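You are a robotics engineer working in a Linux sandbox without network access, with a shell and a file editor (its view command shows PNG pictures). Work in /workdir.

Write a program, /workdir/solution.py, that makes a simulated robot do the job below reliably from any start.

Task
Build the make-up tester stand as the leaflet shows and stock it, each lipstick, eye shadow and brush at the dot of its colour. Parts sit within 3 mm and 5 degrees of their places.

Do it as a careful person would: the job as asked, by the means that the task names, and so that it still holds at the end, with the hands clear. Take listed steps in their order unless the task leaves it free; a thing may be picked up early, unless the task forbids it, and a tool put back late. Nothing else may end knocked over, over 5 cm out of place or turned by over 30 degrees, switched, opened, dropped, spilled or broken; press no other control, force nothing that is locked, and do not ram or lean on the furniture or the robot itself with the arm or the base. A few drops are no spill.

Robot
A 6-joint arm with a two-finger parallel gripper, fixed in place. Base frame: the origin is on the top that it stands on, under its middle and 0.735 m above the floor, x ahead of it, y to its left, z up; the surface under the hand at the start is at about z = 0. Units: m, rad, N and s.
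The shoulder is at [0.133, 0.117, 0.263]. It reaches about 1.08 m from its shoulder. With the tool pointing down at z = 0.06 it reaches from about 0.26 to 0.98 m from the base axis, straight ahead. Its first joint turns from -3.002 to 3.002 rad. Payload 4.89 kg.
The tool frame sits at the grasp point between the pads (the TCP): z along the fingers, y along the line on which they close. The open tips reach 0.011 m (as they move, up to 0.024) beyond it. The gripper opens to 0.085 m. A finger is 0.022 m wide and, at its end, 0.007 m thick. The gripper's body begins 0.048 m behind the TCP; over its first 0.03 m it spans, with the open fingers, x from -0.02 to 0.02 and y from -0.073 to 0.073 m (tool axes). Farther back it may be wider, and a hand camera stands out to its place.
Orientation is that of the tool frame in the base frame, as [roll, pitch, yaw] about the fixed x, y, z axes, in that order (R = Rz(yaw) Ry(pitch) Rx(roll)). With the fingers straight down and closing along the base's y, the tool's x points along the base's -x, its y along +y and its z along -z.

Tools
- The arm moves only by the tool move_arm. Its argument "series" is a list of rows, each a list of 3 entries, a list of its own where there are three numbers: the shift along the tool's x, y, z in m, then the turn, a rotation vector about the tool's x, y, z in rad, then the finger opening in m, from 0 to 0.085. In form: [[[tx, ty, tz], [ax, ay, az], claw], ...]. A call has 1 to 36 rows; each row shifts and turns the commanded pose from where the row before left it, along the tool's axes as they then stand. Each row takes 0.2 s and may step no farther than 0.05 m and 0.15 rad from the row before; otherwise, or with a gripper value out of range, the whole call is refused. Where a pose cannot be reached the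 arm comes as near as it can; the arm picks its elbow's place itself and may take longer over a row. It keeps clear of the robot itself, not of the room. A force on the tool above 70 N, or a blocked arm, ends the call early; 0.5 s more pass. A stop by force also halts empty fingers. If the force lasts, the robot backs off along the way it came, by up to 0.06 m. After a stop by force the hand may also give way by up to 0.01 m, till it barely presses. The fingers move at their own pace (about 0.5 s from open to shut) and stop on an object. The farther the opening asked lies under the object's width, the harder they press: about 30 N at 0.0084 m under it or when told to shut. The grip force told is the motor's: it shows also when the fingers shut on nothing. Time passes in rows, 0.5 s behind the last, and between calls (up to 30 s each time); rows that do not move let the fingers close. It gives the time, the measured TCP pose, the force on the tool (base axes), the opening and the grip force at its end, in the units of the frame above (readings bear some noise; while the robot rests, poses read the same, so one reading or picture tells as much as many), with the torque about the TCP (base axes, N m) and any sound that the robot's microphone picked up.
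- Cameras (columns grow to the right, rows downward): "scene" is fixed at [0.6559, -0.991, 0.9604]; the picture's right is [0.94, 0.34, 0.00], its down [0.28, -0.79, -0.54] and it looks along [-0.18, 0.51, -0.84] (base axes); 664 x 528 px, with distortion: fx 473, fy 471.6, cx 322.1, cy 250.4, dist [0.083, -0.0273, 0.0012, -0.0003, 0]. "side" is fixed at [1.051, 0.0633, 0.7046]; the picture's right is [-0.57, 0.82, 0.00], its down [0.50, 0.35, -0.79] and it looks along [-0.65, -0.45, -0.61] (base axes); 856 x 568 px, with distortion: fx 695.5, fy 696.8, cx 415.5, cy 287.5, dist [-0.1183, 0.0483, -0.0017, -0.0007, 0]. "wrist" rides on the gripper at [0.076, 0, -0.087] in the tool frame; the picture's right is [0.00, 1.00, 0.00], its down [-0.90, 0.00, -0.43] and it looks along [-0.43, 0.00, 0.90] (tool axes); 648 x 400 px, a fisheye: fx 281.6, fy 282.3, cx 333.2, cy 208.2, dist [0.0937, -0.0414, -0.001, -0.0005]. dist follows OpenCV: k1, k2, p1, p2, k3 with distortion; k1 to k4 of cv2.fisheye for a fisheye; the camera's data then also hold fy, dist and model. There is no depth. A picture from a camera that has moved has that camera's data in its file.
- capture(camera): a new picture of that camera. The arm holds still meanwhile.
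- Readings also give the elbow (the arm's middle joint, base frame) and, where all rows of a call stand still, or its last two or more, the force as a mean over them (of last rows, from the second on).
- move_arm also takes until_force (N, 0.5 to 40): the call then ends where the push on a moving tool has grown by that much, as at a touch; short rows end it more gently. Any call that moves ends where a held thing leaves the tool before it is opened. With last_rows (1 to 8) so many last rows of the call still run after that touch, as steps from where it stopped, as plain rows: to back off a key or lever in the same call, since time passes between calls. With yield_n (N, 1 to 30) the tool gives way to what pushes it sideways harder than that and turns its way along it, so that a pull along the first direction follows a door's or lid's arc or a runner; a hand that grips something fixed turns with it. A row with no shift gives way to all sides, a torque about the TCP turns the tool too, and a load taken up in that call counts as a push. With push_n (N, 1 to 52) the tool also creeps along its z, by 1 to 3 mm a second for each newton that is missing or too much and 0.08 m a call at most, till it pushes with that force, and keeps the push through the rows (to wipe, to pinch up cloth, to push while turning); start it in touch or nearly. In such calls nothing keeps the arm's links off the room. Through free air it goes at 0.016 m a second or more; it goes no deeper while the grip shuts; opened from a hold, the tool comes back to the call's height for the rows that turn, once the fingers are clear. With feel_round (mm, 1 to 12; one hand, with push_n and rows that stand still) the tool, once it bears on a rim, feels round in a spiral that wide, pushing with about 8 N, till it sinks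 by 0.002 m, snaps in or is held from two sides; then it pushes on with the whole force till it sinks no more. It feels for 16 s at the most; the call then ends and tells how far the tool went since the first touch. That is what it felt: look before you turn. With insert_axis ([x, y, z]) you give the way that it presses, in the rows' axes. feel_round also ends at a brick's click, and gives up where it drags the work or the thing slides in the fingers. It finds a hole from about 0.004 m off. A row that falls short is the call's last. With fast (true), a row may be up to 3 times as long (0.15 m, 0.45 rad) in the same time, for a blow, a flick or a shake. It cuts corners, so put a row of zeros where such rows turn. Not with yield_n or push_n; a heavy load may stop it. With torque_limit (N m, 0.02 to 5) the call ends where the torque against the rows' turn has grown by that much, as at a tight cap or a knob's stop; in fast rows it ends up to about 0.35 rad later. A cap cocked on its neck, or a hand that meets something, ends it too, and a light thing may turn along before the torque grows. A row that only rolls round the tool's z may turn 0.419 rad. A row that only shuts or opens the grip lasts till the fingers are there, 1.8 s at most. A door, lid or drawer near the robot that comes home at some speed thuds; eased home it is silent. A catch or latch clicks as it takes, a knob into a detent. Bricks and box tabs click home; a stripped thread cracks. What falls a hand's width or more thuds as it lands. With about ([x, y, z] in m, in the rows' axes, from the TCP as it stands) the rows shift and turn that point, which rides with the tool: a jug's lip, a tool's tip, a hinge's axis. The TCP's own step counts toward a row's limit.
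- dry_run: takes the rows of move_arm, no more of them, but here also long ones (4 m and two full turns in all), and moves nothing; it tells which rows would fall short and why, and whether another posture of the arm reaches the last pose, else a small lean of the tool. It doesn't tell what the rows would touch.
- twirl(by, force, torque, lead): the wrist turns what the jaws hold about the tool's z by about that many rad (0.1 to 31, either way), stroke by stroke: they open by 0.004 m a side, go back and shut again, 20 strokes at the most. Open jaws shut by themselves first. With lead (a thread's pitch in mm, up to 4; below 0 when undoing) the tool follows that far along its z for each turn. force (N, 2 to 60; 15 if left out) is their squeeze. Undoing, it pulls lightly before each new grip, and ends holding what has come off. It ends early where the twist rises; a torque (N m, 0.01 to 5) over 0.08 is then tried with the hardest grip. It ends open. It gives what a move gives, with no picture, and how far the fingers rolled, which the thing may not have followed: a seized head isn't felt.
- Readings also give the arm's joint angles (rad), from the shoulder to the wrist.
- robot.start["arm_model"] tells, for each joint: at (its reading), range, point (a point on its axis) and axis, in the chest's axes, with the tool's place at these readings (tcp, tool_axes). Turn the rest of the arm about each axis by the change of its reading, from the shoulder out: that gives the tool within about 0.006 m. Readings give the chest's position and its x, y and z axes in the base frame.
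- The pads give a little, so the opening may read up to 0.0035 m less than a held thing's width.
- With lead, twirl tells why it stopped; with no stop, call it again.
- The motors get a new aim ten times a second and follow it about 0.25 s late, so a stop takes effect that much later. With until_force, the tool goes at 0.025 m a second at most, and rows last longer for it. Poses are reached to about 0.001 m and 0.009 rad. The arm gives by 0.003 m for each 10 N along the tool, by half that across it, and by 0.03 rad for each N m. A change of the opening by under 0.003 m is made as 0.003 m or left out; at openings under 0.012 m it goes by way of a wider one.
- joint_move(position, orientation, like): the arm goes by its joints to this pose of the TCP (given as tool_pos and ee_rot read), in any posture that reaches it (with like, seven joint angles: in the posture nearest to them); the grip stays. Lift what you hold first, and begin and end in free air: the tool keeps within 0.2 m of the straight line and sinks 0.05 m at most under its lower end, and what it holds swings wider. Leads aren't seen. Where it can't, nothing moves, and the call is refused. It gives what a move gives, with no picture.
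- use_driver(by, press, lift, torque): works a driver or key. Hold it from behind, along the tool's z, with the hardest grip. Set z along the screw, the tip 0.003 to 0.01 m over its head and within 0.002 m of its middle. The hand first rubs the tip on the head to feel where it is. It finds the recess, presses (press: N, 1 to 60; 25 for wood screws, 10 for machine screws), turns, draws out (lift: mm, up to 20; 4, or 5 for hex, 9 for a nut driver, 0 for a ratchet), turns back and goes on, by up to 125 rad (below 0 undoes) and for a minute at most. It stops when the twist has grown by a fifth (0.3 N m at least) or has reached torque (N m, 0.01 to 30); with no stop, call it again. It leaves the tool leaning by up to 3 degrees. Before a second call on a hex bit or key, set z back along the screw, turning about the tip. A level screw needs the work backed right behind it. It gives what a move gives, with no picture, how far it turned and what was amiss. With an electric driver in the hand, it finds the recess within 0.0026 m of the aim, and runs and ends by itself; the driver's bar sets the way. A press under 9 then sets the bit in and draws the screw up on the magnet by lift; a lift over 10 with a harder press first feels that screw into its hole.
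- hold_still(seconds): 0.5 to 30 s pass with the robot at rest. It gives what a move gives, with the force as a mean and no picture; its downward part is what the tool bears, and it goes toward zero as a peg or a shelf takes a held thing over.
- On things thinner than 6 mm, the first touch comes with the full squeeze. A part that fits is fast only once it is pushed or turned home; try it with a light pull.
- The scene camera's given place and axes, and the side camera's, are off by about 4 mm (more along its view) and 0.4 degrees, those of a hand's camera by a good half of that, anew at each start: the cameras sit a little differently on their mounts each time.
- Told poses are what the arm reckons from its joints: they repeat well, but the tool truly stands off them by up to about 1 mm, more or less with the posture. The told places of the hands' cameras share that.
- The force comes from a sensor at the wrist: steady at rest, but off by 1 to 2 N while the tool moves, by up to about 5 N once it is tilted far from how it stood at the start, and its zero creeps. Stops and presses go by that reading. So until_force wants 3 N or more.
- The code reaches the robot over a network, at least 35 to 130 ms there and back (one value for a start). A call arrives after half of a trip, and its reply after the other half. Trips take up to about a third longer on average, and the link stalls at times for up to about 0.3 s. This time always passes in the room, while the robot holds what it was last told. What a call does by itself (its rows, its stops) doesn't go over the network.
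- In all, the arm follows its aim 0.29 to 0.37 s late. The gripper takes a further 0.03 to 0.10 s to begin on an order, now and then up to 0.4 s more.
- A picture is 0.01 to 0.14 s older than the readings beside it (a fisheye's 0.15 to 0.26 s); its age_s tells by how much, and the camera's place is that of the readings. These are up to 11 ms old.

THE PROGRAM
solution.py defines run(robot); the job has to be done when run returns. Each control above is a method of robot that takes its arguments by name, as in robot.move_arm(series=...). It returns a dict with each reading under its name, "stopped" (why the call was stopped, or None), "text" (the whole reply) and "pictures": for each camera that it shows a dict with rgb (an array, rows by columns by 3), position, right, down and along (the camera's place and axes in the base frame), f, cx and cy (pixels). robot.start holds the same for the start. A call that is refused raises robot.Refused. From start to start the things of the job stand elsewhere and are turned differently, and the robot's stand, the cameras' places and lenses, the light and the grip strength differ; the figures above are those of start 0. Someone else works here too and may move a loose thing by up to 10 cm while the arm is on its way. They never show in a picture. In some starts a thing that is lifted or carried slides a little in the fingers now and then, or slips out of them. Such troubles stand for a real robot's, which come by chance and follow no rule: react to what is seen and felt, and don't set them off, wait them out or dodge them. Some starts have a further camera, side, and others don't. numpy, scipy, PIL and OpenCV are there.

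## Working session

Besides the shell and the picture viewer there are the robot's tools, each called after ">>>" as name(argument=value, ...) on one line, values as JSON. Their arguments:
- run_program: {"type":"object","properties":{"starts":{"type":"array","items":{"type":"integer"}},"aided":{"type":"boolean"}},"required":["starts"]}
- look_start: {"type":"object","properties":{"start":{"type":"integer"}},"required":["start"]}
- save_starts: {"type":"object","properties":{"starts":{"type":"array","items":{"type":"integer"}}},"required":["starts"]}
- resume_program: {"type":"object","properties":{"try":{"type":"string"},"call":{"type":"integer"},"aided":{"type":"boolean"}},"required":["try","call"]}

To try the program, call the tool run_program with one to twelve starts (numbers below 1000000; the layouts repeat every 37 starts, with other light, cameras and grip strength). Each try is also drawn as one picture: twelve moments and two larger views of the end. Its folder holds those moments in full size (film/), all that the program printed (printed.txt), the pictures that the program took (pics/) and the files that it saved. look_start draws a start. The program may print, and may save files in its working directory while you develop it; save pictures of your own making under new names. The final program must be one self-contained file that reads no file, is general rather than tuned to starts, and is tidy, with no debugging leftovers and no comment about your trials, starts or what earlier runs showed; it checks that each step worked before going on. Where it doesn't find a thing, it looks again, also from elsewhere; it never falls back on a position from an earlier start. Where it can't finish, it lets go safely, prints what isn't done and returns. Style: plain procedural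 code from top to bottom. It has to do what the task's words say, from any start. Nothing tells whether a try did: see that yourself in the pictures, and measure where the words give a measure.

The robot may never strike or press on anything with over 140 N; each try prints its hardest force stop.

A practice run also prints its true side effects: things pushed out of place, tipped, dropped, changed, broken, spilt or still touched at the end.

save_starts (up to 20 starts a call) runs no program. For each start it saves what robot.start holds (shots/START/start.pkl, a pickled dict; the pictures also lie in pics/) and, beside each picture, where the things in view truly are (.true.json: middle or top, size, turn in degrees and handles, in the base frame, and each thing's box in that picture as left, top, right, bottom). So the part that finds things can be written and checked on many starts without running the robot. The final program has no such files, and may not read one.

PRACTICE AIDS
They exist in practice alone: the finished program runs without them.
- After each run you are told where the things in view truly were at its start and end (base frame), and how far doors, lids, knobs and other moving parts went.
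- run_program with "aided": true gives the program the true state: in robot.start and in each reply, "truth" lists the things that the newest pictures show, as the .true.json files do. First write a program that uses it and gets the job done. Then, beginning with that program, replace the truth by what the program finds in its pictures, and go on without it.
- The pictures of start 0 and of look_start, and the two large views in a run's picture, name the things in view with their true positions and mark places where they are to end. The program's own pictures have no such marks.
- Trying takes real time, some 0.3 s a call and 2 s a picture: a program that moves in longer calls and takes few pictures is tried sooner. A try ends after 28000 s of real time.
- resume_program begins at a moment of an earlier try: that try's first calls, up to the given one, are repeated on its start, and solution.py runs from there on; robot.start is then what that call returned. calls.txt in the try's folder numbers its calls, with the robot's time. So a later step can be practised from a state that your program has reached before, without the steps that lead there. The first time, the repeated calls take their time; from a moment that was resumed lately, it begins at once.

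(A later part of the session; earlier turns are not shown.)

>>> run_program(starts=[149,150,151,152,153,154,155,156,157,158,159,160])

```text
start 149: the program ran to its end; ended at 1131 s after 546 calls; force stops 0; side effects: none; picture: runs/045_start149/film.png
truly, at the start (base frame, m): tester stand base middle [0.435, -0.449, 0.012], turned -91.0 degrees; lipstick riser middle [0.446, -0.755, 0.018], turned 93.0 degrees; beige lipstick middle [0.321, -0.168, 0.04], turned 43.0 degrees; pink lipstick middle [0.183, -0.136, 0.009], turned -88.0 degrees; orange lipstick middle [0.34, -0.07, 0.04], turned 90.0 degrees; red lipstick middle [0.264, -0.246, 0.04], turned -17.0 degrees; purple lipstick middle [0.307, -0.255, 0.04], turned 19.0 degrees; brown lipstick middle [0.266, -0.112, 0.04], turned 127.0 degrees; blue eye shadow middle [0.485, -0.102, 0.013], turned 50.0 degrees; teal eye shadow middle [0.397, -0.262, 0.013], turned 54.0 degrees; green eye shadow middle [0.405, -0.06, 0.013], turned 90.0 degrees; yellow eye shadow middle [0.463, -0.18, 0.013], turned 90.0 degrees; grey eye shadow middle [0.373, -0.132, 0.013], turned 74.0 degrees; bronzer brush middle [0.32, -0.707, 0.071], turned 93.0 degrees; blush brush middle [0.317, -0.657, 0.067], turned 93.0 degrees; eye brush middle [0.323, -0.757, 0.062], turned 93.0 degrees
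truly, at the end (base frame, m): tester stand base middle [0.435, -0.449, 0.012], turned -91.0 degrees; lipstick riser middle [0.443, -0.428, 0.031], turned 89.0 degrees; beige lipstick middle [0.445, -0.345, 0.066], turned -33.0 degrees; pink lipstick middle [0.444, -0.379, 0.066], turned -170.0 degrees; orange lipstick middle [0.444, -0.411, 0.066], turned 74.0 degrees; red lipstick middle [0.443, -0.444, 0.066], turned 87.0 degrees; purple lipstick middle [0.441, -0.477, 0.066], turned 123.0 degrees; brown lipstick middle [0.441, -0.51, 0.066], turned 51.0 degrees; blue eye shadow middle [0.381, -0.346, 0.026], turned -11.0 degrees; teal eye shadow middle [0.38, -0.397, 0.026], turned 113.0 degrees; green eye shadow middle [0.379, -0.448, 0.026], turned -16.0 degrees; yellow eye shadow middle [0.378, -0.499, 0.026], turned 119.0 degrees; grey eye shadow middle [0.377, -0.549, 0.026], turned -17.0 degrees; bronzer brush middle [0.494, -0.561, 0.072], turned 2.0 degrees; blush brush middle [0.458, -0.56, 0.068], turned -117.0 degrees; eye brush middle [0.422, -0.559, 0.063], turned -88.0 degrees
The stand is built and stocked.
Felt to be home, but not seen there: header

start 150: the program ran to its end; ended at 1356 s after 739 calls; force stops 0; side effects: none; picture: runs/045_start150/film.png
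truly, at the start (base frame, m): tester stand base middle [0.374, -0.481, 0.012], turned 5.0 degrees; lipstick riser middle [0.471, -0.814, 0.018], turned 82.0 degrees; beige lipstick middle [0.34, -0.19, 0.04], turned 90.0 degrees; pink lipstick middle [0.269, -0.218, 0.04], turned -174.0 degrees; orange lipstick middle [0.345, -0.149, 0.04], turned -142.0 degrees; red lipstick middle [0.228, -0.298, 0.036], turned -135.0 degrees; purple lipstick middle [0.301, -0.295, 0.04], turned -20.0 degrees; brown lipstick middle [0.275, -0.156, 0.04], turned 18.0 degrees; blue eye shadow middle [0.486, -0.136, 0.013], turned 145.0 degrees; teal eye shadow middle [0.386, -0.289, 0.013], turned -75.0 degrees; green eye shadow middle [0.405, -0.11, 0.013], turned 90.0 degrees; yellow eye shadow middle [0.459, -0.271, 0.013], turned 96.0 degrees; grey eye shadow middle [0.428, -0.176, 0.013], turned -94.0 degrees; bronzer brush middle [0.356, -0.744, 0.071], turned 82.0 degrees; blush brush middle [0.363, -0.694, 0.067], turned 82.0 degrees; eye brush middle [0.35, -0.793, 0.062], turned 82.0 degrees
truly, at the end (base frame, m): tester stand base middle [0.374, -0.481, 0.012], turned 5.0 degrees; lipstick riser middle [0.351, -0.476, 0.031], turned -175.0 degrees; beige lipstick middle [0.27, -0.483, 0.066], turned 36.0 degrees; pink lipstick middle [0.302, -0.481, 0.066], turned -124.0 degrees; orange lipstick middle [0.336, -0.477, 0.066], turned -122.0 degrees; red lipstick middle [0.368, -0.475, 0.066], turned -85.0 degrees; purple lipstick middle [0.401, -0.471, 0.066], turned 0.0 degrees; brown lipstick middle [0.434, -0.468, 0.066], turned 69.0 degrees; blue eye shadow middle [0.278, -0.547, 0.026], turned -164.0 degrees; teal eye shadow middle [0.328, -0.542, 0.026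], turned -99.0 degrees; green eye shadow middle [0.379, -0.538, 0.026], turned 50.0 degrees; yellow eye shadow middle [0.43, -0.532, 0.026], turned 71.0 degrees; grey eye shadow middle [0.481, -0.528, 0.026], turned -104.0 degrees; bronzer brush middle [0.477, -0.41, 0.072], turned 133.0 degrees; blush brush middle [0.481, -0.446, 0.068], turned 73.0 degrees; eye brush middle [0.484, -0.481, 0.063], turned 147.0 degrees
The stand is built and stocked.

start 151: the program ran to its end; ended at 1018 s after 481 calls; force stops 0; side effects: none; picture: runs/045_start151/film.png
truly, at the start (base frame, m): tester stand base middle [0.561, 0.074, 0.012], turned 43.0 degrees; lipstick riser middle [0.402, -0.282, 0.018], turned -122.0 degrees; beige lipstick middle [0.778, 0.297, 0.04], turned 45.0 degrees; pink lipstick middle [0.689, 0.312, 0.04], turned -36.0 degrees; orange lipstick middle [0.777, 0.352, 0.04], turned 64.0 degrees; red lipstick middle [0.643, 0.285, 0.04], turned -86.0 degrees; purple lipstick middle [0.689, 0.253, 0.04], turned -63.0 degrees; brown lipstick middle [0.774, 0.413, 0.04], turned 84.0 degrees; blue eye shadow middle [0.906, 0.251, 0.013], turned 15.0 degrees; teal eye shadow middle [0.767, 0.195, 0.013], turned 45.0 degrees; green eye shadow middle [0.898, 0.344, 0.013], turned -95.0 degrees; yellow eye shadow middle [0.836, 0.182, 0.013], turned 45.0 degrees; grey eye shadow middle [0.824, 0.251, 0.013], turned 45.0 degrees; bronzer brush middle [0.352, -0.134, 0.071], turned 50.0 degrees; blush brush middle [0.384, -0.096, 0.067], turned 50.0 degrees; eye brush middle [0.32, -0.172, 0.062], turned 50.0 degrees
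truly, at the end (base frame, m): tester stand base middle [0.561, 0.074, 0.012], turned 43.0 degrees; lipstick riser middle [0.54, 0.065, 0.031], turned -137.0 degrees; beige lipstick middle [0.48, 0.009, 0.066], turned 43.0 degrees; pink lipstick middle [0.504, 0.031, 0.066], turned -38.0 degrees; orange lipstick middle [0.528, 0.054, 0.066], turned 62.0 degrees; red lipstick middle [0.553, 0.076, 0.066], turned -44.0 degrees; purple lipstick middle [0.576, 0.098, 0.066], turned -20.0 degrees; brown lipstick middle [0.601, 0.121, 0.066], turned 126.0 degrees; blue eye shadow middle [0.524, -0.036, 0.026], turned 102.0 degrees; teal eye shadow middle [0.561, -0.003, 0.026], turned 12.0 degrees; green eye shadow middle [0.599, 0.032, 0.026], turned 8.0 degrees; yellow eye shadow middle [0.636, 0.067, 0.026], turned 42.0 degrees; grey eye shadow middle [0.673, 0.101, 0.026], turned 87.0 degrees; bronzer brush middle [0.6, 0.194, 0.072], turned 167.0 degrees; blush brush middle [0.624, 0.167, 0.068], turned 93.0 degrees; eye brush middle [0.649, 0.141, 0.063], turned 17.0 degrees
The stand is built and stocked.

start 152: the program ran to its end; ended at 1331 s after 542 calls; force stops 0; side effects: none; picture: runs/045_start152/film.png
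truly, at the start (base frame, m): tester stand base middle [0.394, -0.506, 0.012], turned -11.0 degrees; lipstick riser middle [0.47, -0.829, 0.018], turned -88.0 degrees; beige lipstick middle [0.286, -0.175, 0.04], turned -95.0 degrees; pink lipstick middle [0.229, -0.22, 0.036], turned 50.0 degrees; orange lipstick middle [0.34, -0.12, 0.04], turned 90.0 degrees; red lipstick middle [0.226, -0.291, 0.036], turned -73.0 degrees; purple lipstick middle [0.359, -0.243, 0.04], turned -77.0 degrees; brown lipstick middle [0.227, -0.099, 0.036], turned 95.0 degrees; blue eye shadow middle [0.463, -0.15, 0.013], turned 90.0 degrees; teal eye shadow middle [0.404, -0.291, 0.013], turned -13.0 degrees; green eye shadow middle [0.405, -0.068, 0.013], turned -69.0 degrees; yellow eye shadow middle [0.463, -0.23, 0.013], turned 90.0 degrees; grey eye shadow middle [0.405, -0.19, 0.013], turned 90.0 degrees; bronzer brush middle [0.348, -0.756, 0.071], turned 95.0 degrees; blush brush middle [0.343, -0.706, 0.067], turned 95.0 degrees; eye brush middle [0.353, -0.805, 0.062], turned 95.0 degrees
truly, at the end (base frame, m): tester stand base middle [0.394, -0.506, 0.012], turned -11.0 degrees; lipstick riser middle [0.374, -0.495, 0.031], turned 169.0 degrees; beige lipstick middle [0.294, -0.479, 0.066], turned -31.0 degrees; pink lipstick middle [0.325, -0.485, 0.066], turned 99.0 degrees; orange lipstick middle [0.358, -0.492, 0.066], turned 94.0 degrees; red lipstick middle [0.39, -0.498, 0.066], turned -42.0 degrees; purple lipstick middle [0.423, -0.504, 0.066], turned -73.0 degrees; brown lipstick middle [0.456, -0.511, 0.066], turned 110.0 degrees; blue eye shadow middle [0.284, -0.542, 0.026], turned 124.0 degrees; teal eye shadow middle [0.333, -0.551, 0.026], turned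 126.0 degrees; green eye shadow middle [0.384, -0.561, 0.026], turned -110.0 degrees; yellow eye shadow middle [0.433, -0.571, 0.026], turned 34.0 degrees; grey eye shadow middle [0.484, -0.581, 0.026], turned 79.0 degrees; bronzer brush middle [0.514, -0.467, 0.072], turned 114.0 degrees; blush brush middle [0.507, -0.502, 0.068], turned 84.0 degrees; eye brush middle [0.5, -0.537, 0.063], turned -66.0 degrees
The left post slipped out of the fingers.
The stand is built and stocked.

start 153: the program ran to its end; ended at 857 s after 412 calls; force stops 0; side effects: none; picture: runs/045_start153/film.png
truly, at the start (base frame, m): tester stand base middle [0.49, -0.393, 0.012], turned 97.0 degrees; lipstick riser middle [0.139, -0.451, 0.018], turned -5.0 degrees; beige lipstick middle [0.779, -0.32, 0.04], turned 146.0 degrees; pink lipstick middle [0.707, -0.268, 0.04], turned 26.0 degrees; orange lipstick middle [0.83, -0.34, 0.04], turned 0.0 degrees; red lipstick middle [0.705, -0.226, 0.036], turned -156.0 degrees; purple lipstick middle [0.681, -0.307, 0.04], turned -95.0 degrees; brown lipstick middle [0.815, -0.268, 0.04], turned 3.0 degrees; blue eye shadow middle [0.82, -0.476, 0.013], turned -35.0 degrees; teal eye shadow middle [0.68, -0.405, 0.013], turned 0.0 degrees; green eye shadow middle [0.866, -0.397, 0.013], turned 148.0 degrees; yellow eye shadow middle [0.72, -0.463, 0.013], turned 0.0 degrees; grey eye shadow middle [0.76, -0.405, 0.013], turned 0.0 degrees; bronzer brush middle [0.206, -0.334, 0.071], turned -5.0 degrees; blush brush middle [0.255, -0.339, 0.067], turned -5.0 degrees; eye brush middle [0.156, -0.329, 0.062], turned -5.0 degrees
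truly, at the end (base frame, m): tester stand base middle [0.49, -0.393, 0.012], turned 97.0 degrees; lipstick riser middle [0.484, -0.416, 0.031], turned 97.0 degrees; beige lipstick middle [0.495, -0.498, 0.066], turned 48.0 degrees; pink lipstick middle [0.491, -0.465, 0.066], turned 62.0 degrees; orange lipstick middle [0.486, -0.432, 0.066], turned 37.0 degrees; red lipstick middle [0.482, -0.4, 0.066], turned -179.0 degrees; purple lipstick middle [0.478, -0.367, 0.066], turned -43.0 degrees; brown lipstick middle [0.474, -0.334, 0.066], turned 70.0 degrees; blue eye shadow middle [0.558, -0.487, 0.026], turned -103.0 degrees; teal eye shadow middle [0.552, -0.437, 0.026], turned 22.0 degrees; green eye shadow middle [0.545, -0.386, 0.026], turned 125.0 degrees; yellow eye shadow middle [0.539, -0.336, 0.026], turned 37.0 degrees; grey eye shadow middle [0.533, -0.285, 0.026], turned 82.0 degrees; bronzer brush middle [0.415, -0.291, 0.072], turned -179.0 degrees; blush brush middle [0.451, -0.287, 0.068], turned 16.0 degrees; eye brush middle [0.486, -0.283, 0.063], turned 32.0 degrees
The stand is built and stocked.

start 154: the program ran to its end; ended at 1053 s after 509 calls; force stops 0; side effects: none; picture: runs/045_start154/film.png
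truly, at the start (base frame, m): tester stand base middle [0.527, -0.022, 0.012], turned -68.0 degrees; lipstick riser middle [0.351, -0.287, 0.018], turned 42.0 degrees; beige lipstick middle [0.711, 0.231, 0.04], turned 42.0 degrees; pink lipstick middle [0.674, 0.272, 0.04], turned 42.0 degrees; orange lipstick middle [0.76, 0.265, 0.04], turned 152.0 degrees; red lipstick middle [0.602, 0.208, 0.04], turned -82.0 degrees; purple lipstick middle [0.694, 0.191, 0.04], turned 99.0 degrees; brown lipstick middle [0.726, 0.35, 0.04], turned -171.0 degrees; blue eye shadow middle [0.823, 0.167, 0.013], turned 42.0 degrees; teal eye shadow middle [0.66, 0.122, 0.013], turned 118.0 degrees; green eye shadow middle [0.842, 0.237, 0.013], turned -179.0 degrees; yellow eye shadow middle [0.754, 0.078, 0.013], turned -169.0 degrees; grey eye shadow middle [0.747, 0.16, 0.013], turned -15.0 degrees; bronzer brush middle [0.309, -0.159, 0.071], turned 42.0 degrees; blush brush middle [0.346, -0.125, 0.067], turned 42.0 degrees; eye brush middle [0.272, -0.192, 0.062], turned 42.0 degrees
truly, at the end (base frame, m): tester stand base middle [0.527, -0.022, 0.012], turned -68.0 degrees; lipstick riser middle [0.527, 0.001, 0.031], turned 111.0 degrees; beige lipstick middle [0.496, 0.078, 0.066], turned -41.0 degrees; pink lipstick middle [0.509, 0.047, 0.066], turned -27.0 degrees; orange lipstick middle [0.521, 0.017, 0.066], turned 84.0 degrees; red lipstick middle [0.533, -0.014, 0.066], turned -46.0 degrees; purple lipstick middle [0.545, -0.044, 0.066], turned 136.0 degrees; brown lipstick middle [0.557, -0.075, 0.066], turned 121.0 degrees; blue eye shadow middle [0.437, 0.052, 0.026], turned 18.0 degrees; teal eye shadow middle [0.456, 0.005, 0.026], turned 96.0 degrees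; green eye shadow middle [0.475, -0.043, 0.026], turned -148.0 degrees; yellow eye shadow middle [0.494, -0.09, 0.026], turned -102.0 degrees; grey eye shadow middle [0.513, -0.137, 0.026], turned -83.0 degrees; bronzer brush middle [0.305, -0.154, 0.071], turned 43.0 degrees; blush brush middle [0.342, -0.121, 0.067], turned 43.0 degrees; eye brush middle [0.268, -0.188, 0.062], turned 43.0 degrees
Stopped: a step of the leaflet could not be finished
Not done: mirror, header, eye brush, blush brush, bronzer brush

start 155: the program ran to its end; ended at 896 s after 422 calls; force stops 0; side effects: none; picture: runs/045_start155/film.png
truly, at the start (base frame, m): tester stand base middle [0.403, -0.436, 0.012], turned 90.0 degrees; lipstick riser middle [0.45, -0.744, 0.018], turned 90.0 degrees; beige lipstick middle [0.34, -0.14, 0.04], turned 90.0 degrees; pink lipstick middle [0.285, -0.14, 0.04], turned 90.0 degrees; orange lipstick middle [0.34, -0.07, 0.04], turned 90.0 degrees; red lipstick middle [0.282, -0.224, 0.04], turned 94.0 degrees; purple lipstick middle [0.363, -0.264, 0.04], turned 137.0 degrees; brown lipstick middle [0.299, -0.009, 0.04], turned -124.0 degrees; blue eye shadow middle [0.463, -0.1, 0.013], turned 90.0 degrees; teal eye shadow middle [0.405, -0.22, 0.013], turned 90.0 degrees; green eye shadow middle [0.426, -0.041, 0.013], turned -103.0 degrees; yellow eye shadow middle [0.463, -0.18, 0.013], turned 90.0 degrees; grey eye shadow middle [0.405, -0.14, 0.013], turned 90.0 degrees; bronzer brush middle [0.327, -0.69, 0.071], turned 90.0 degrees; blush brush middle [0.326, -0.64, 0.067], turned 90.0 degrees; eye brush middle [0.327, -0.74, 0.062], turned 90.0 degrees
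truly, at the end (base frame, m): tester stand base middle [0.403, -0.437, 0.012], turned 90.0 degrees; lipstick riser middle [0.395, -0.459, 0.031], turned 90.0 degrees; beige lipstick middle [0.395, -0.542, 0.066], turned -45.0 degrees; pink lipstick middle [0.395, -0.509, 0.066], turned 30.0 degrees; orange lipstick middle [0.396, -0.476, 0.066], turned -180.0 degrees; red lipstick middle [0.395, -0.443, 0.066], turned 4.0 degrees; purple lipstick middle [0.395, -0.41, 0.066], turned 47.0 degrees; brown lipstick middle [0.395, -0.376, 0.066], turned -49.0 degrees; blue eye shadow middle [0.46, -0.538, 0.026], turned 13.0 degrees; teal eye shadow middle [0.459, -0.488, 0.026], turned 135.0 degrees; green eye shadow middle [0.459, -0.436, 0.026], turned -103.0 degrees; yellow eye shadow middle [0.459, -0.385, 0.026], turned 135.0 degrees; grey eye shadow middle [0.458, -0.335, 0.026], turned 150.0 degrees; bronzer brush middle [0.34, -0.328, 0.072], turned 121.0 degrees; blush brush middle [0.377, -0.327, 0.068], turned 150.0 degrees; eye brush middle [0.413, -0.326, 0.063], turned 75.0 degrees
The stand is built and stocked.

start 156: the program ran to its end; ended at 972 s after 456 calls; force stops 0; side effects: none; picture: runs/045_start156/film.png
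truly, at the start (base frame, m): tester stand base middle [0.282, -0.5, 0.012], turned 80.0 degrees; lipstick riser middle [0.43, -0.818, 0.018], turned 102.0 degrees; beige lipstick middle [0.267, -0.244, 0.04], turned 161.0 degrees; pink lipstick middle [0.235, -0.19, 0.04], turned 90.0 degrees; orange lipstick middle [0.306, -0.135, 0.04], turned 146.0 degrees; red lipstick middle [0.224, -0.321, 0.04], turned 55.0 degrees; purple lipstick middle [0.291, -0.282, 0.04], turned 21.0 degrees; brown lipstick middle [0.23, -0.073, 0.04], turned 63.0 degrees; blue eye shadow middle [0.438, -0.169, 0.013], turned -45.0 degrees; teal eye shadow middle [0.344, -0.293, 0.013], turned -85.0 degrees; green eye shadow middle [0.353, -0.093, 0.013], turned 81.0 degrees; yellow eye shadow middle [0.413, -0.23, 0.013], turned 90.0 degrees; grey eye shadow middle [0.355, -0.19, 0.013], turned 90.0 degrees; bronzer brush middle [0.298, -0.791, 0.071], turned 102.0 degrees; blush brush middle [0.287, -0.742, 0.067], turned 102.0 degrees; eye brush middle [0.309, -0.84, 0.062], turned 102.0 degrees
truly, at the end (base frame, m): tester stand base middle [0.282, -0.5, 0.012], turned 80.0 degrees; lipstick riser middle [0.27, -0.521, 0.031], turned 80.0 degrees; beige lipstick middle [0.256, -0.603, 0.066], turned -178.0 degrees; pink lipstick middle [0.261, -0.57, 0.066], turned -159.0 degrees; orange lipstick middle [0.267, -0.538, 0.066], turned -130.0 degrees; red lipstick middle [0.273, -0.505, 0.066], turned -180.0 degrees; purple lipstick middle [0.279, -0.473, 0.066], turned -79.0 degrees; brown lipstick middle [0.285, -0.44, 0.066], turned 159.0 degrees; blue eye shadow middle [0.32, -0.61, 0.026], turned -131.0 degrees; teal eye shadow middle [0.328, -0.561, 0.026], turned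 -50.0 degrees; green eye shadow middle [0.337, -0.511, 0.026], turned 131.0 degrees; yellow eye shadow middle [0.346, -0.46, 0.026], turned 119.0 degrees; grey eye shadow middle [0.355, -0.41, 0.026], turned 140.0 degrees; bronzer brush middle [0.24, -0.381, 0.072], turned 167.0 degrees; blush brush middle [0.276, -0.388, 0.068], turned 32.0 degrees; eye brush middle [0.311, -0.393, 0.063], turned 48.0 degrees
The stand is built and stocked.

start 157: the program ran to its end; ended at 1097 s after 521 calls; force stops 0; side effects: none; picture: runs/045_start157/film.png
truly, at the start (base frame, m): tester stand base middle [0.546, -0.039, 0.012], turned 108.0 degrees; lipstick riser middle [0.34, -0.325, 0.018], turned 43.0 degrees; beige lipstick middle [0.675, 0.221, 0.04], turned -120.0 degrees; pink lipstick middle [0.668, 0.265, 0.04], turned 45.0 degrees; orange lipstick middle [0.735, 0.255, 0.04], turned -49.0 degrees; red lipstick middle [0.629, 0.244, 0.04], turned 104.0 degrees; purple lipstick middle [0.631, 0.162, 0.04], turned 171.0 degrees; brown lipstick middle [0.64, 0.321, 0.036], turned 93.0 degrees; blue eye shadow middle [0.822, 0.168, 0.013], turned 45.0 degrees; teal eye shadow middle [0.695, 0.077, 0.013], turned 95.0 degrees; green eye shadow middle [0.819, 0.247, 0.013], turned 93.0 degrees; yellow eye shadow middle [0.766, 0.111, 0.013], turned 45.0 degrees; grey eye shadow middle [0.727, 0.171, 0.013], turned 153.0 degrees; bronzer brush middle [0.296, -0.198, 0.071], turned 43.0 degrees; blush brush middle [0.332, -0.163, 0.067], turned 43.0 degrees; eye brush middle [0.259, -0.232, 0.062], turned 43.0 degrees
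truly, at the end (base frame, m): tester stand base middle [0.546, -0.039, 0.012], turned 108.0 degrees; lipstick riser middle [0.545, -0.062, 0.031], turned 108.0 degrees; beige lipstick middle [0.57, -0.141, 0.066], turned 123.0 degrees; pink lipstick middle [0.56, -0.109, 0.066], turned -13.0 degrees; orange lipstick middle [0.55, -0.079, 0.066], turned -121.0 degrees; red lipstick middle [0.54, -0.047, 0.066], turned 31.0 degrees; purple lipstick middle [0.53, -0.015, 0.066], turned -156.0 degrees; brown lipstick middle [0.52, 0.017, 0.066], turned 21.0 degrees; blue eye shadow middle [0.631, -0.119, 0.026], turned -102.0 degrees; teal eye shadow middle [0.615, -0.071, 0.026], turned 127.0 degrees; green eye shadow middle [0.599, -0.022, 0.026], turned 66.0 degrees; yellow eye shadow middle [0.584, 0.027, 0.026], turned 78.0 degrees; grey eye shadow middle [0.568, 0.075, 0.026], turned -175.0 degrees; bronzer brush middle [0.454, 0.047, 0.072], turned -148.0 degrees; blush brush middle [0.488, 0.058, 0.068], turned 76.0 degrees; eye brush middle [0.522, 0.069, 0.063], turned 121.0 degrees
The stand is built and stocked.

start 158: the program ran to its end; ended at 1006 s after 465 calls; force stops 0; side effects: none; picture: runs/045_start158/film.png
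truly, at the start (base frame, m): tester stand base middle [0.575, 0.067, 0.012], turned 38.0 degrees; lipstick riser middle [0.419, -0.254, 0.018], turned 42.0 degrees; beige lipstick middle [0.734, 0.279, 0.04], turned -21.0 degrees; pink lipstick middle [0.695, 0.375, 0.036], turned -80.0 degrees; orange lipstick middle [0.771, 0.347, 0.04], turned -50.0 degrees; red lipstick middle [0.638, 0.274, 0.04], turned -166.0 degrees; purple lipstick middle [0.73, 0.218, 0.04], turned -94.0 degrees; brown lipstick middle [0.673, 0.46, 0.036], turned -69.0 degrees; blue eye shadow middle [0.914, 0.233, 0.013], turned 3.0 degrees; teal eye shadow middle [0.749, 0.168, 0.013], turned -145.0 degrees; green eye shadow middle [0.88, 0.308, 0.013], turned 45.0 degrees; yellow eye shadow middle [0.84, 0.154, 0.013], turned 13.0 degrees; grey eye shadow middle [0.842, 0.252, 0.013], turned -87.0 degrees; bronzer brush middle [0.377, -0.126, 0.071], turned 42.0 degrees; blush brush middle [0.414, -0.092, 0.067], turned 42.0 degrees; eye brush middle [0.34, -0.16, 0.062], turned 42.0 degrees
truly, at the end (base frame, m): tester stand base middle [0.575, 0.067, 0.012], turned 38.0 degrees; lipstick riser middle [0.554, 0.059, 0.031], turned 38.0 degrees; beige lipstick middle [0.488, 0.009, 0.066], turned -43.0 degrees; pink lipstick middle [0.515, 0.029, 0.066], turned -103.0 degrees; orange lipstick middle [0.54, 0.049, 0.066], turned -12.0 degrees; red lipstick middle [0.567, 0.069, 0.066], turned -129.0 degrees; purple lipstick middle [0.593, 0.09, 0.066], turned -57.0 degrees; brown lipstick middle [0.618, 0.11, 0.066], turned -46.0 degrees; blue eye shadow middle [0.529, -0.04, 0.026], turned 86.0 degrees; teal eye shadow middle [0.569, -0.009, 0.026], turned 178.0 degrees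; green eye shadow middle [0.609, 0.022, 0.026], turned 173.0 degrees; yellow eye shadow middle [0.65, 0.054, 0.026], turned -54.0 degrees; grey eye shadow middle [0.691, 0.085, 0.026], turned -95.0 degrees; bronzer brush middle [0.624, 0.183, 0.072], turned 126.0 degrees; blush brush middle [0.646, 0.155, 0.068], turned 80.0 degrees; eye brush middle [0.669, 0.126, 0.063], turned -10.0 degrees
The stand is built and stocked.

start 159: the program ran to its end; ended at 958 s after 440 calls; force stops 0; side effects: none; picture: runs/045_start159/film.png
truly, at the start (base frame, m): tester stand base middle [0.592, 0.042, 0.012], turned -37.0 degrees; lipstick riser middle [0.442, -0.232, 0.018], turned 53.0 degrees; beige lipstick middle [0.764, 0.277, 0.04], turned -163.0 degrees; pink lipstick middle [0.715, 0.355, 0.04], turned -63.0 degrees; orange lipstick middle [0.827, 0.347, 0.04], turned 45.0 degrees; red lipstick middle [0.637, 0.257, 0.04], turned 61.0 degrees; purple lipstick middle [0.728, 0.248, 0.04], turned 45.0 degrees; brown lipstick middle [0.826, 0.395, 0.04], turned 107.0 degrees; blue eye shadow middle [0.906, 0.22, 0.013], turned -38.0 degrees; teal eye shadow middle [0.767, 0.195, 0.013], turned 45.0 degrees; green eye shadow middle [0.916, 0.297, 0.013], turned -84.0 degrees; yellow eye shadow middle [0.836, 0.182, 0.013], turned 45.0 degrees; grey eye shadow middle [0.824, 0.251, 0.013], turned 45.0 degrees; bronzer brush middle [0.376, -0.114, 0.071], turned 53.0 degrees; blush brush middle [0.406, -0.074, 0.067], turned 53.0 degrees; eye brush middle [0.347, -0.155, 0.062], turned 53.0 degrees
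truly, at the end (base frame, m): tester stand base middle [0.592, 0.042, 0.012], turned -37.0 degrees; lipstick riser middle [0.58, 0.062, 0.031], turned 143.0 degrees; beige lipstick middle [0.514, 0.112, 0.066], turned 115.0 degrees; pink lipstick middle [0.54, 0.092, 0.066], turned -100.0 degrees; orange lipstick middle [0.567, 0.072, 0.066], turned -37.0 degrees; red lipstick middle [0.594, 0.052, 0.066], turned 24.0 degrees; purple lipstick middle [0.62, 0.033, 0.066], turned 8.0 degrees; brown lipstick middle [0.646, 0.012, 0.066], turned 70.0 degrees; blue eye shadow middle [0.478, 0.059, 0.026], turned -29.0 degrees; teal eye shadow middle [0.518, 0.028, 0.026], turned 143.0 degrees; green eye shadow middle [0.558, -0.003, 0.026], turned -30.0 degrees; yellow eye shadow middle [0.6, -0.033, 0.026], turned 22.0 degrees; grey eye shadow middle [0.64, -0.064, 0.026], turned 8.0 degrees; bronzer brush middle [0.718, 0.026, 0.072], turned 46.0 degrees; blush brush middle [0.696, -0.003, 0.068], turned -88.0 degrees; eye brush middle [0.674, -0.032, 0.063], turned 31.0 degrees
The stand is built and stocked.

start 160: the program ran to its end; ended at 1196 s after 554 calls; force stops 0; side effects: none; picture: runs/045_start160/film.png
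truly, at the start (base frame, m): tester stand base middle [0.423, -0.445, 0.012], turned 85.0 degrees; lipstick riser middle [0.478, -0.754, 0.018], turned 98.0 degrees; beige lipstick middle [0.327, -0.191, 0.04], turned -1.0 degrees; pink lipstick middle [0.228, -0.137, 0.036], turned -139.0 degrees; orange lipstick middle [0.34, -0.07, 0.04], turned 90.0 degrees; red lipstick middle [0.23, -0.269, 0.036], turned 163.0 degrees; purple lipstick middle [0.309, -0.27, 0.04], turned -2.0 degrees; brown lipstick middle [0.271, -0.043, 0.04], turned -148.0 degrees; blue eye shadow middle [0.463, -0.1, 0.013], turned 90.0 degrees; teal eye shadow middle [0.36, -0.255, 0.013], turned 12.0 degrees; green eye shadow middle [0.405, -0.042, 0.013], turned -126.0 degrees; yellow eye shadow middle [0.465, -0.17, 0.013], turned 127.0 degrees; grey eye shadow middle [0.405, -0.14, 0.013], turned 90.0 degrees; bronzer brush middle [0.348, -0.716, 0.071], turned 98.0 degrees; blush brush middle [0.342, -0.667, 0.067], turned 98.0 degrees; eye brush middle [0.355, -0.766, 0.062], turned 98.0 degrees
truly, at the end (base frame, m): tester stand base middle [0.423, -0.445, 0.012], turned 85.0 degrees; lipstick riser middle [0.413, -0.467, 0.031], turned 85.0 degrees; beige lipstick middle [0.406, -0.548, 0.066], turned -81.0 degrees; pink lipstick middle [0.409, -0.516, 0.066], turned 171.0 degrees; orange lipstick middle [0.412, -0.483, 0.066], turned 160.0 degrees; red lipstick middle [0.414, -0.45, 0.066], turned -81.0 degrees; purple lipstick middle [0.417, -0.417, 0.066], turned 98.0 degrees; brown lipstick middle [0.419, -0.385, 0.066], turned -62.0 degrees; blue eye shadow middle [0.47, -0.551, 0.026], turned 7.0 degrees; teal eye shadow middle [0.475, -0.5, 0.026], turned -9.0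 degrees; green eye shadow middle [0.479, -0.45, 0.026], turned -102.0 degrees; yellow eye shadow middle [0.483, -0.399, 0.026], turned 167.0 degrees; grey eye shadow middle [0.488, -0.347, 0.026], turned 145.0 degrees; bronzer brush middle [0.371, -0.33, 0.072], turned -171.0 degrees; blush brush middle [0.407, -0.333, 0.068], turned 93.0 degrees; eye brush middle [0.443, -0.336, 0.063], turned 2.0 degrees
The right post slipped out of the fingers.
The right post slipped out of the fingers.
The stand is built and stocked.
```

View /workdir/runs/045_start154/film.png

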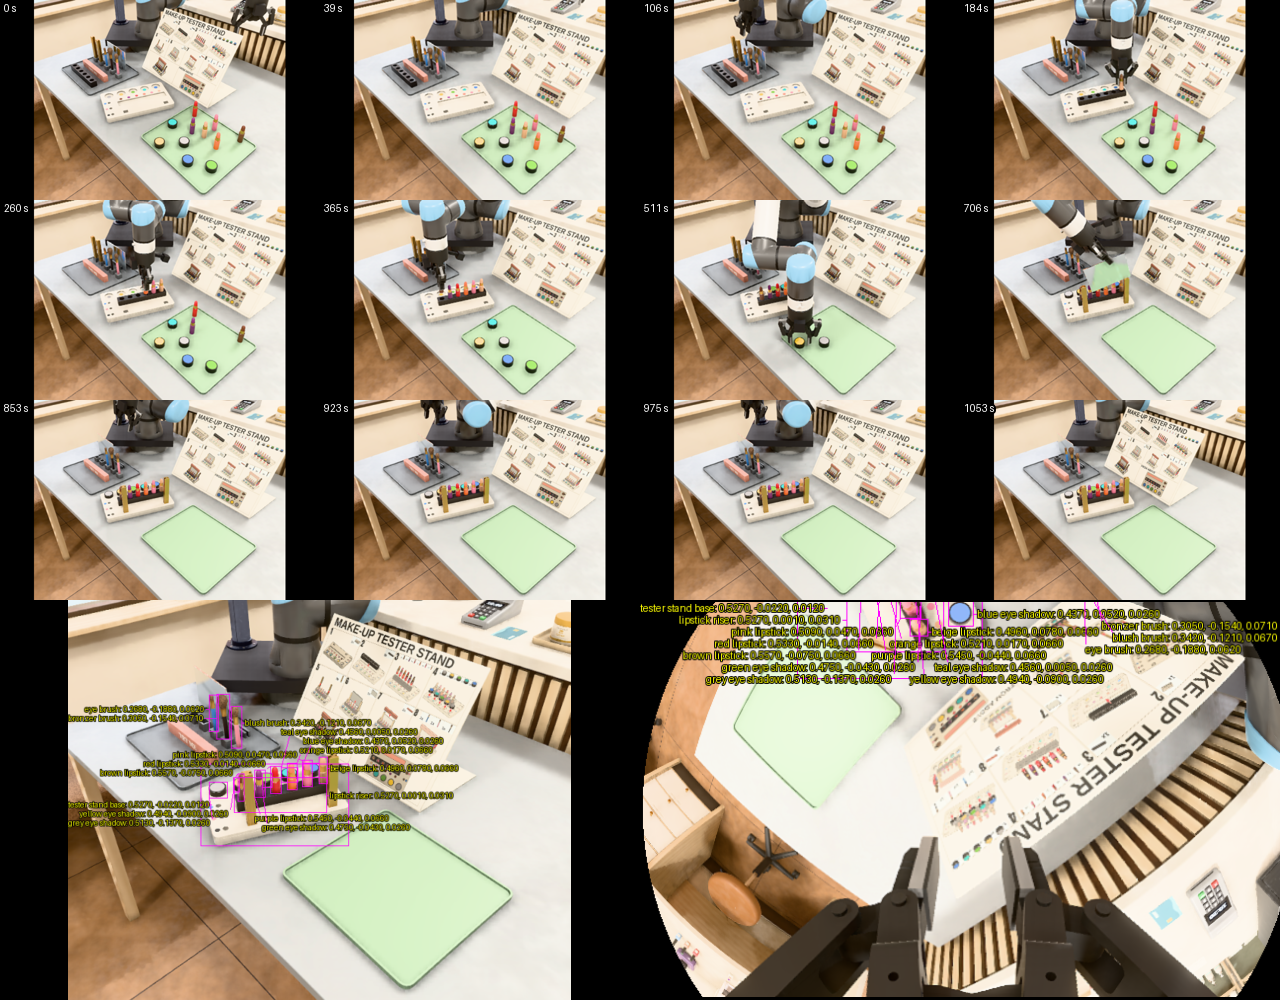

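```bash
cd /workdir && cp solution.py /tmp/solution_045.py && cp -r src /tmp/src_045 && ls runs/045_start154 runs/045_start154/film && ls runs/045_start154/pics | wc -l && sed -n 380,510p runs/045_start154/calls.txt | cut -c1-150
```

```text
runs/045_start154:
calls.txt
film
film.png
pics
printed.txt
solution.py

runs/045_start154/film:
00_0s.png
01_39s.png
02_106s.png
03_184s.png
04_260s.png
05_365s.png
06_511s.png
07_706s.png
08_853s.png
09_923s.png
10_975s.png
11_1053s.png
332
380 773.5 s move_arm
381 773.6 s capture
382 776.0 s move_arm
383 777.3 s move_arm
384 779.7 s move_arm
385 781.0 s move_arm
386 784.5 s move_arm
387 784.6 s capture
388 787.0 s move_arm
389 788.2 s move_arm
390 790.7 s move_arm
391 792.0 s move_arm
392 795.5 s move_arm
393 795.5 s capture
394 798.0 s move_arm
395 799.2 s move_arm
396 801.4 s move_arm
397 802.8 s move_arm
398 806.1 s move_arm
399 806.1 s capture
400 808.5 s move_arm
401 809.8 s move_arm
402 812.1 s move_arm
403 813.3 s move_arm
404 816.6 s move_arm
405 816.6 s capture
406 823.1 s move_arm
407 825.0 s move_arm
408 826.9 s move_arm
409 828.0 s move_arm
410 829.7 s move_arm
411 831.6 s move_arm
412 836.1 s move_arm
413 836.1 s capture
414 836.3 s capture
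415 836.4 s capture
416 839.8 s move_arm
417 839.8 s capture
418 843.6 s move_arm
419 843.6 s capture
420 847.6 s move_arm
421 847.6 s capture
422 852.8 s capture
423 852.9 s capture
424 856.8 s move_arm
425 856.8 s capture
426 860.4 s move_arm
427 860.4 s capture
428 865.0 s move_arm
429 865.0 s capture
430 870.3 s capture
431 870.4 s capture
432 874.1 s move_arm
433 874.1 s capture
434 878.1 s move_arm
435 878.2 s capture
436 881.8 s move_arm
437 881.8 s capture
438 887.8 s capture
439 887.9 s capture
440 891.7 s move_arm
441 891.8 s capture
442 895.8 s move_arm
443 895.8 s capture
444 900.1 s move_arm
445 900.2 s capture
446 905.4 s capture
447 905.5 s capture
448 909.0 s move_arm
449 909.0 s capture
450 912.4 s move_arm
451 912.5 s capture
452 917.0 s move_arm
453 917.1 s capture
454 922.8 s capture
455 922.9 s capture
456 926.5 s move_arm
457 926.5 s capture
458 930.5 s move_arm
459 930.6 s capture
460 934.1 s move_arm
461 934.2 s capture
462 939.8 s capture
463 939.9 s capture
464 943.8 s move_arm
465 943.8 s capture
466 947.8 s move_arm
467 947.8 s capture
468 952.2 s move_arm
469 952.2 s capture
470 957.7 s capture
471 957.9 s capture
472 961.3 s move_arm
473 961.3 s capture
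474 964.7 s move_arm
475 964.7 s capture
476 969.3 s move_arm
477 969.4 s capture
478 974.7 s capture
479 974.9 s capture
480 978.5 s move_arm
481 978.5 s capture
482 982.5 s move_arm
483 982.6 s capture
484 986.1 s move_arm
485 986.1 s capture
486 991.4 s capture
487 991.5 s capture
488 995.3 s move_arm
489 995.4 s capture
490 999.4 s move_arm
491 999.4 s capture
492 1003.7 s move_arm
493 1003.8 s capture
494 1016.3 s move_arm
495 1016.4 s capture
496 1019.7 s move_arm
497 1019.8 s capture
498 1026.0 s move_arm
499 1029.2 s move_arm
500 1030.9 s move_arm
501 1034.8 s move_arm
502 1036.2 s move_arm
503 1037.6 s move_arm
504 1039.3 s move_arm
505 1044.8 s move_arm
506 1044.9 s capture
507 1050.5 s move_arm
508 1050.5 s capture
509 1052.8 s move_arm
```

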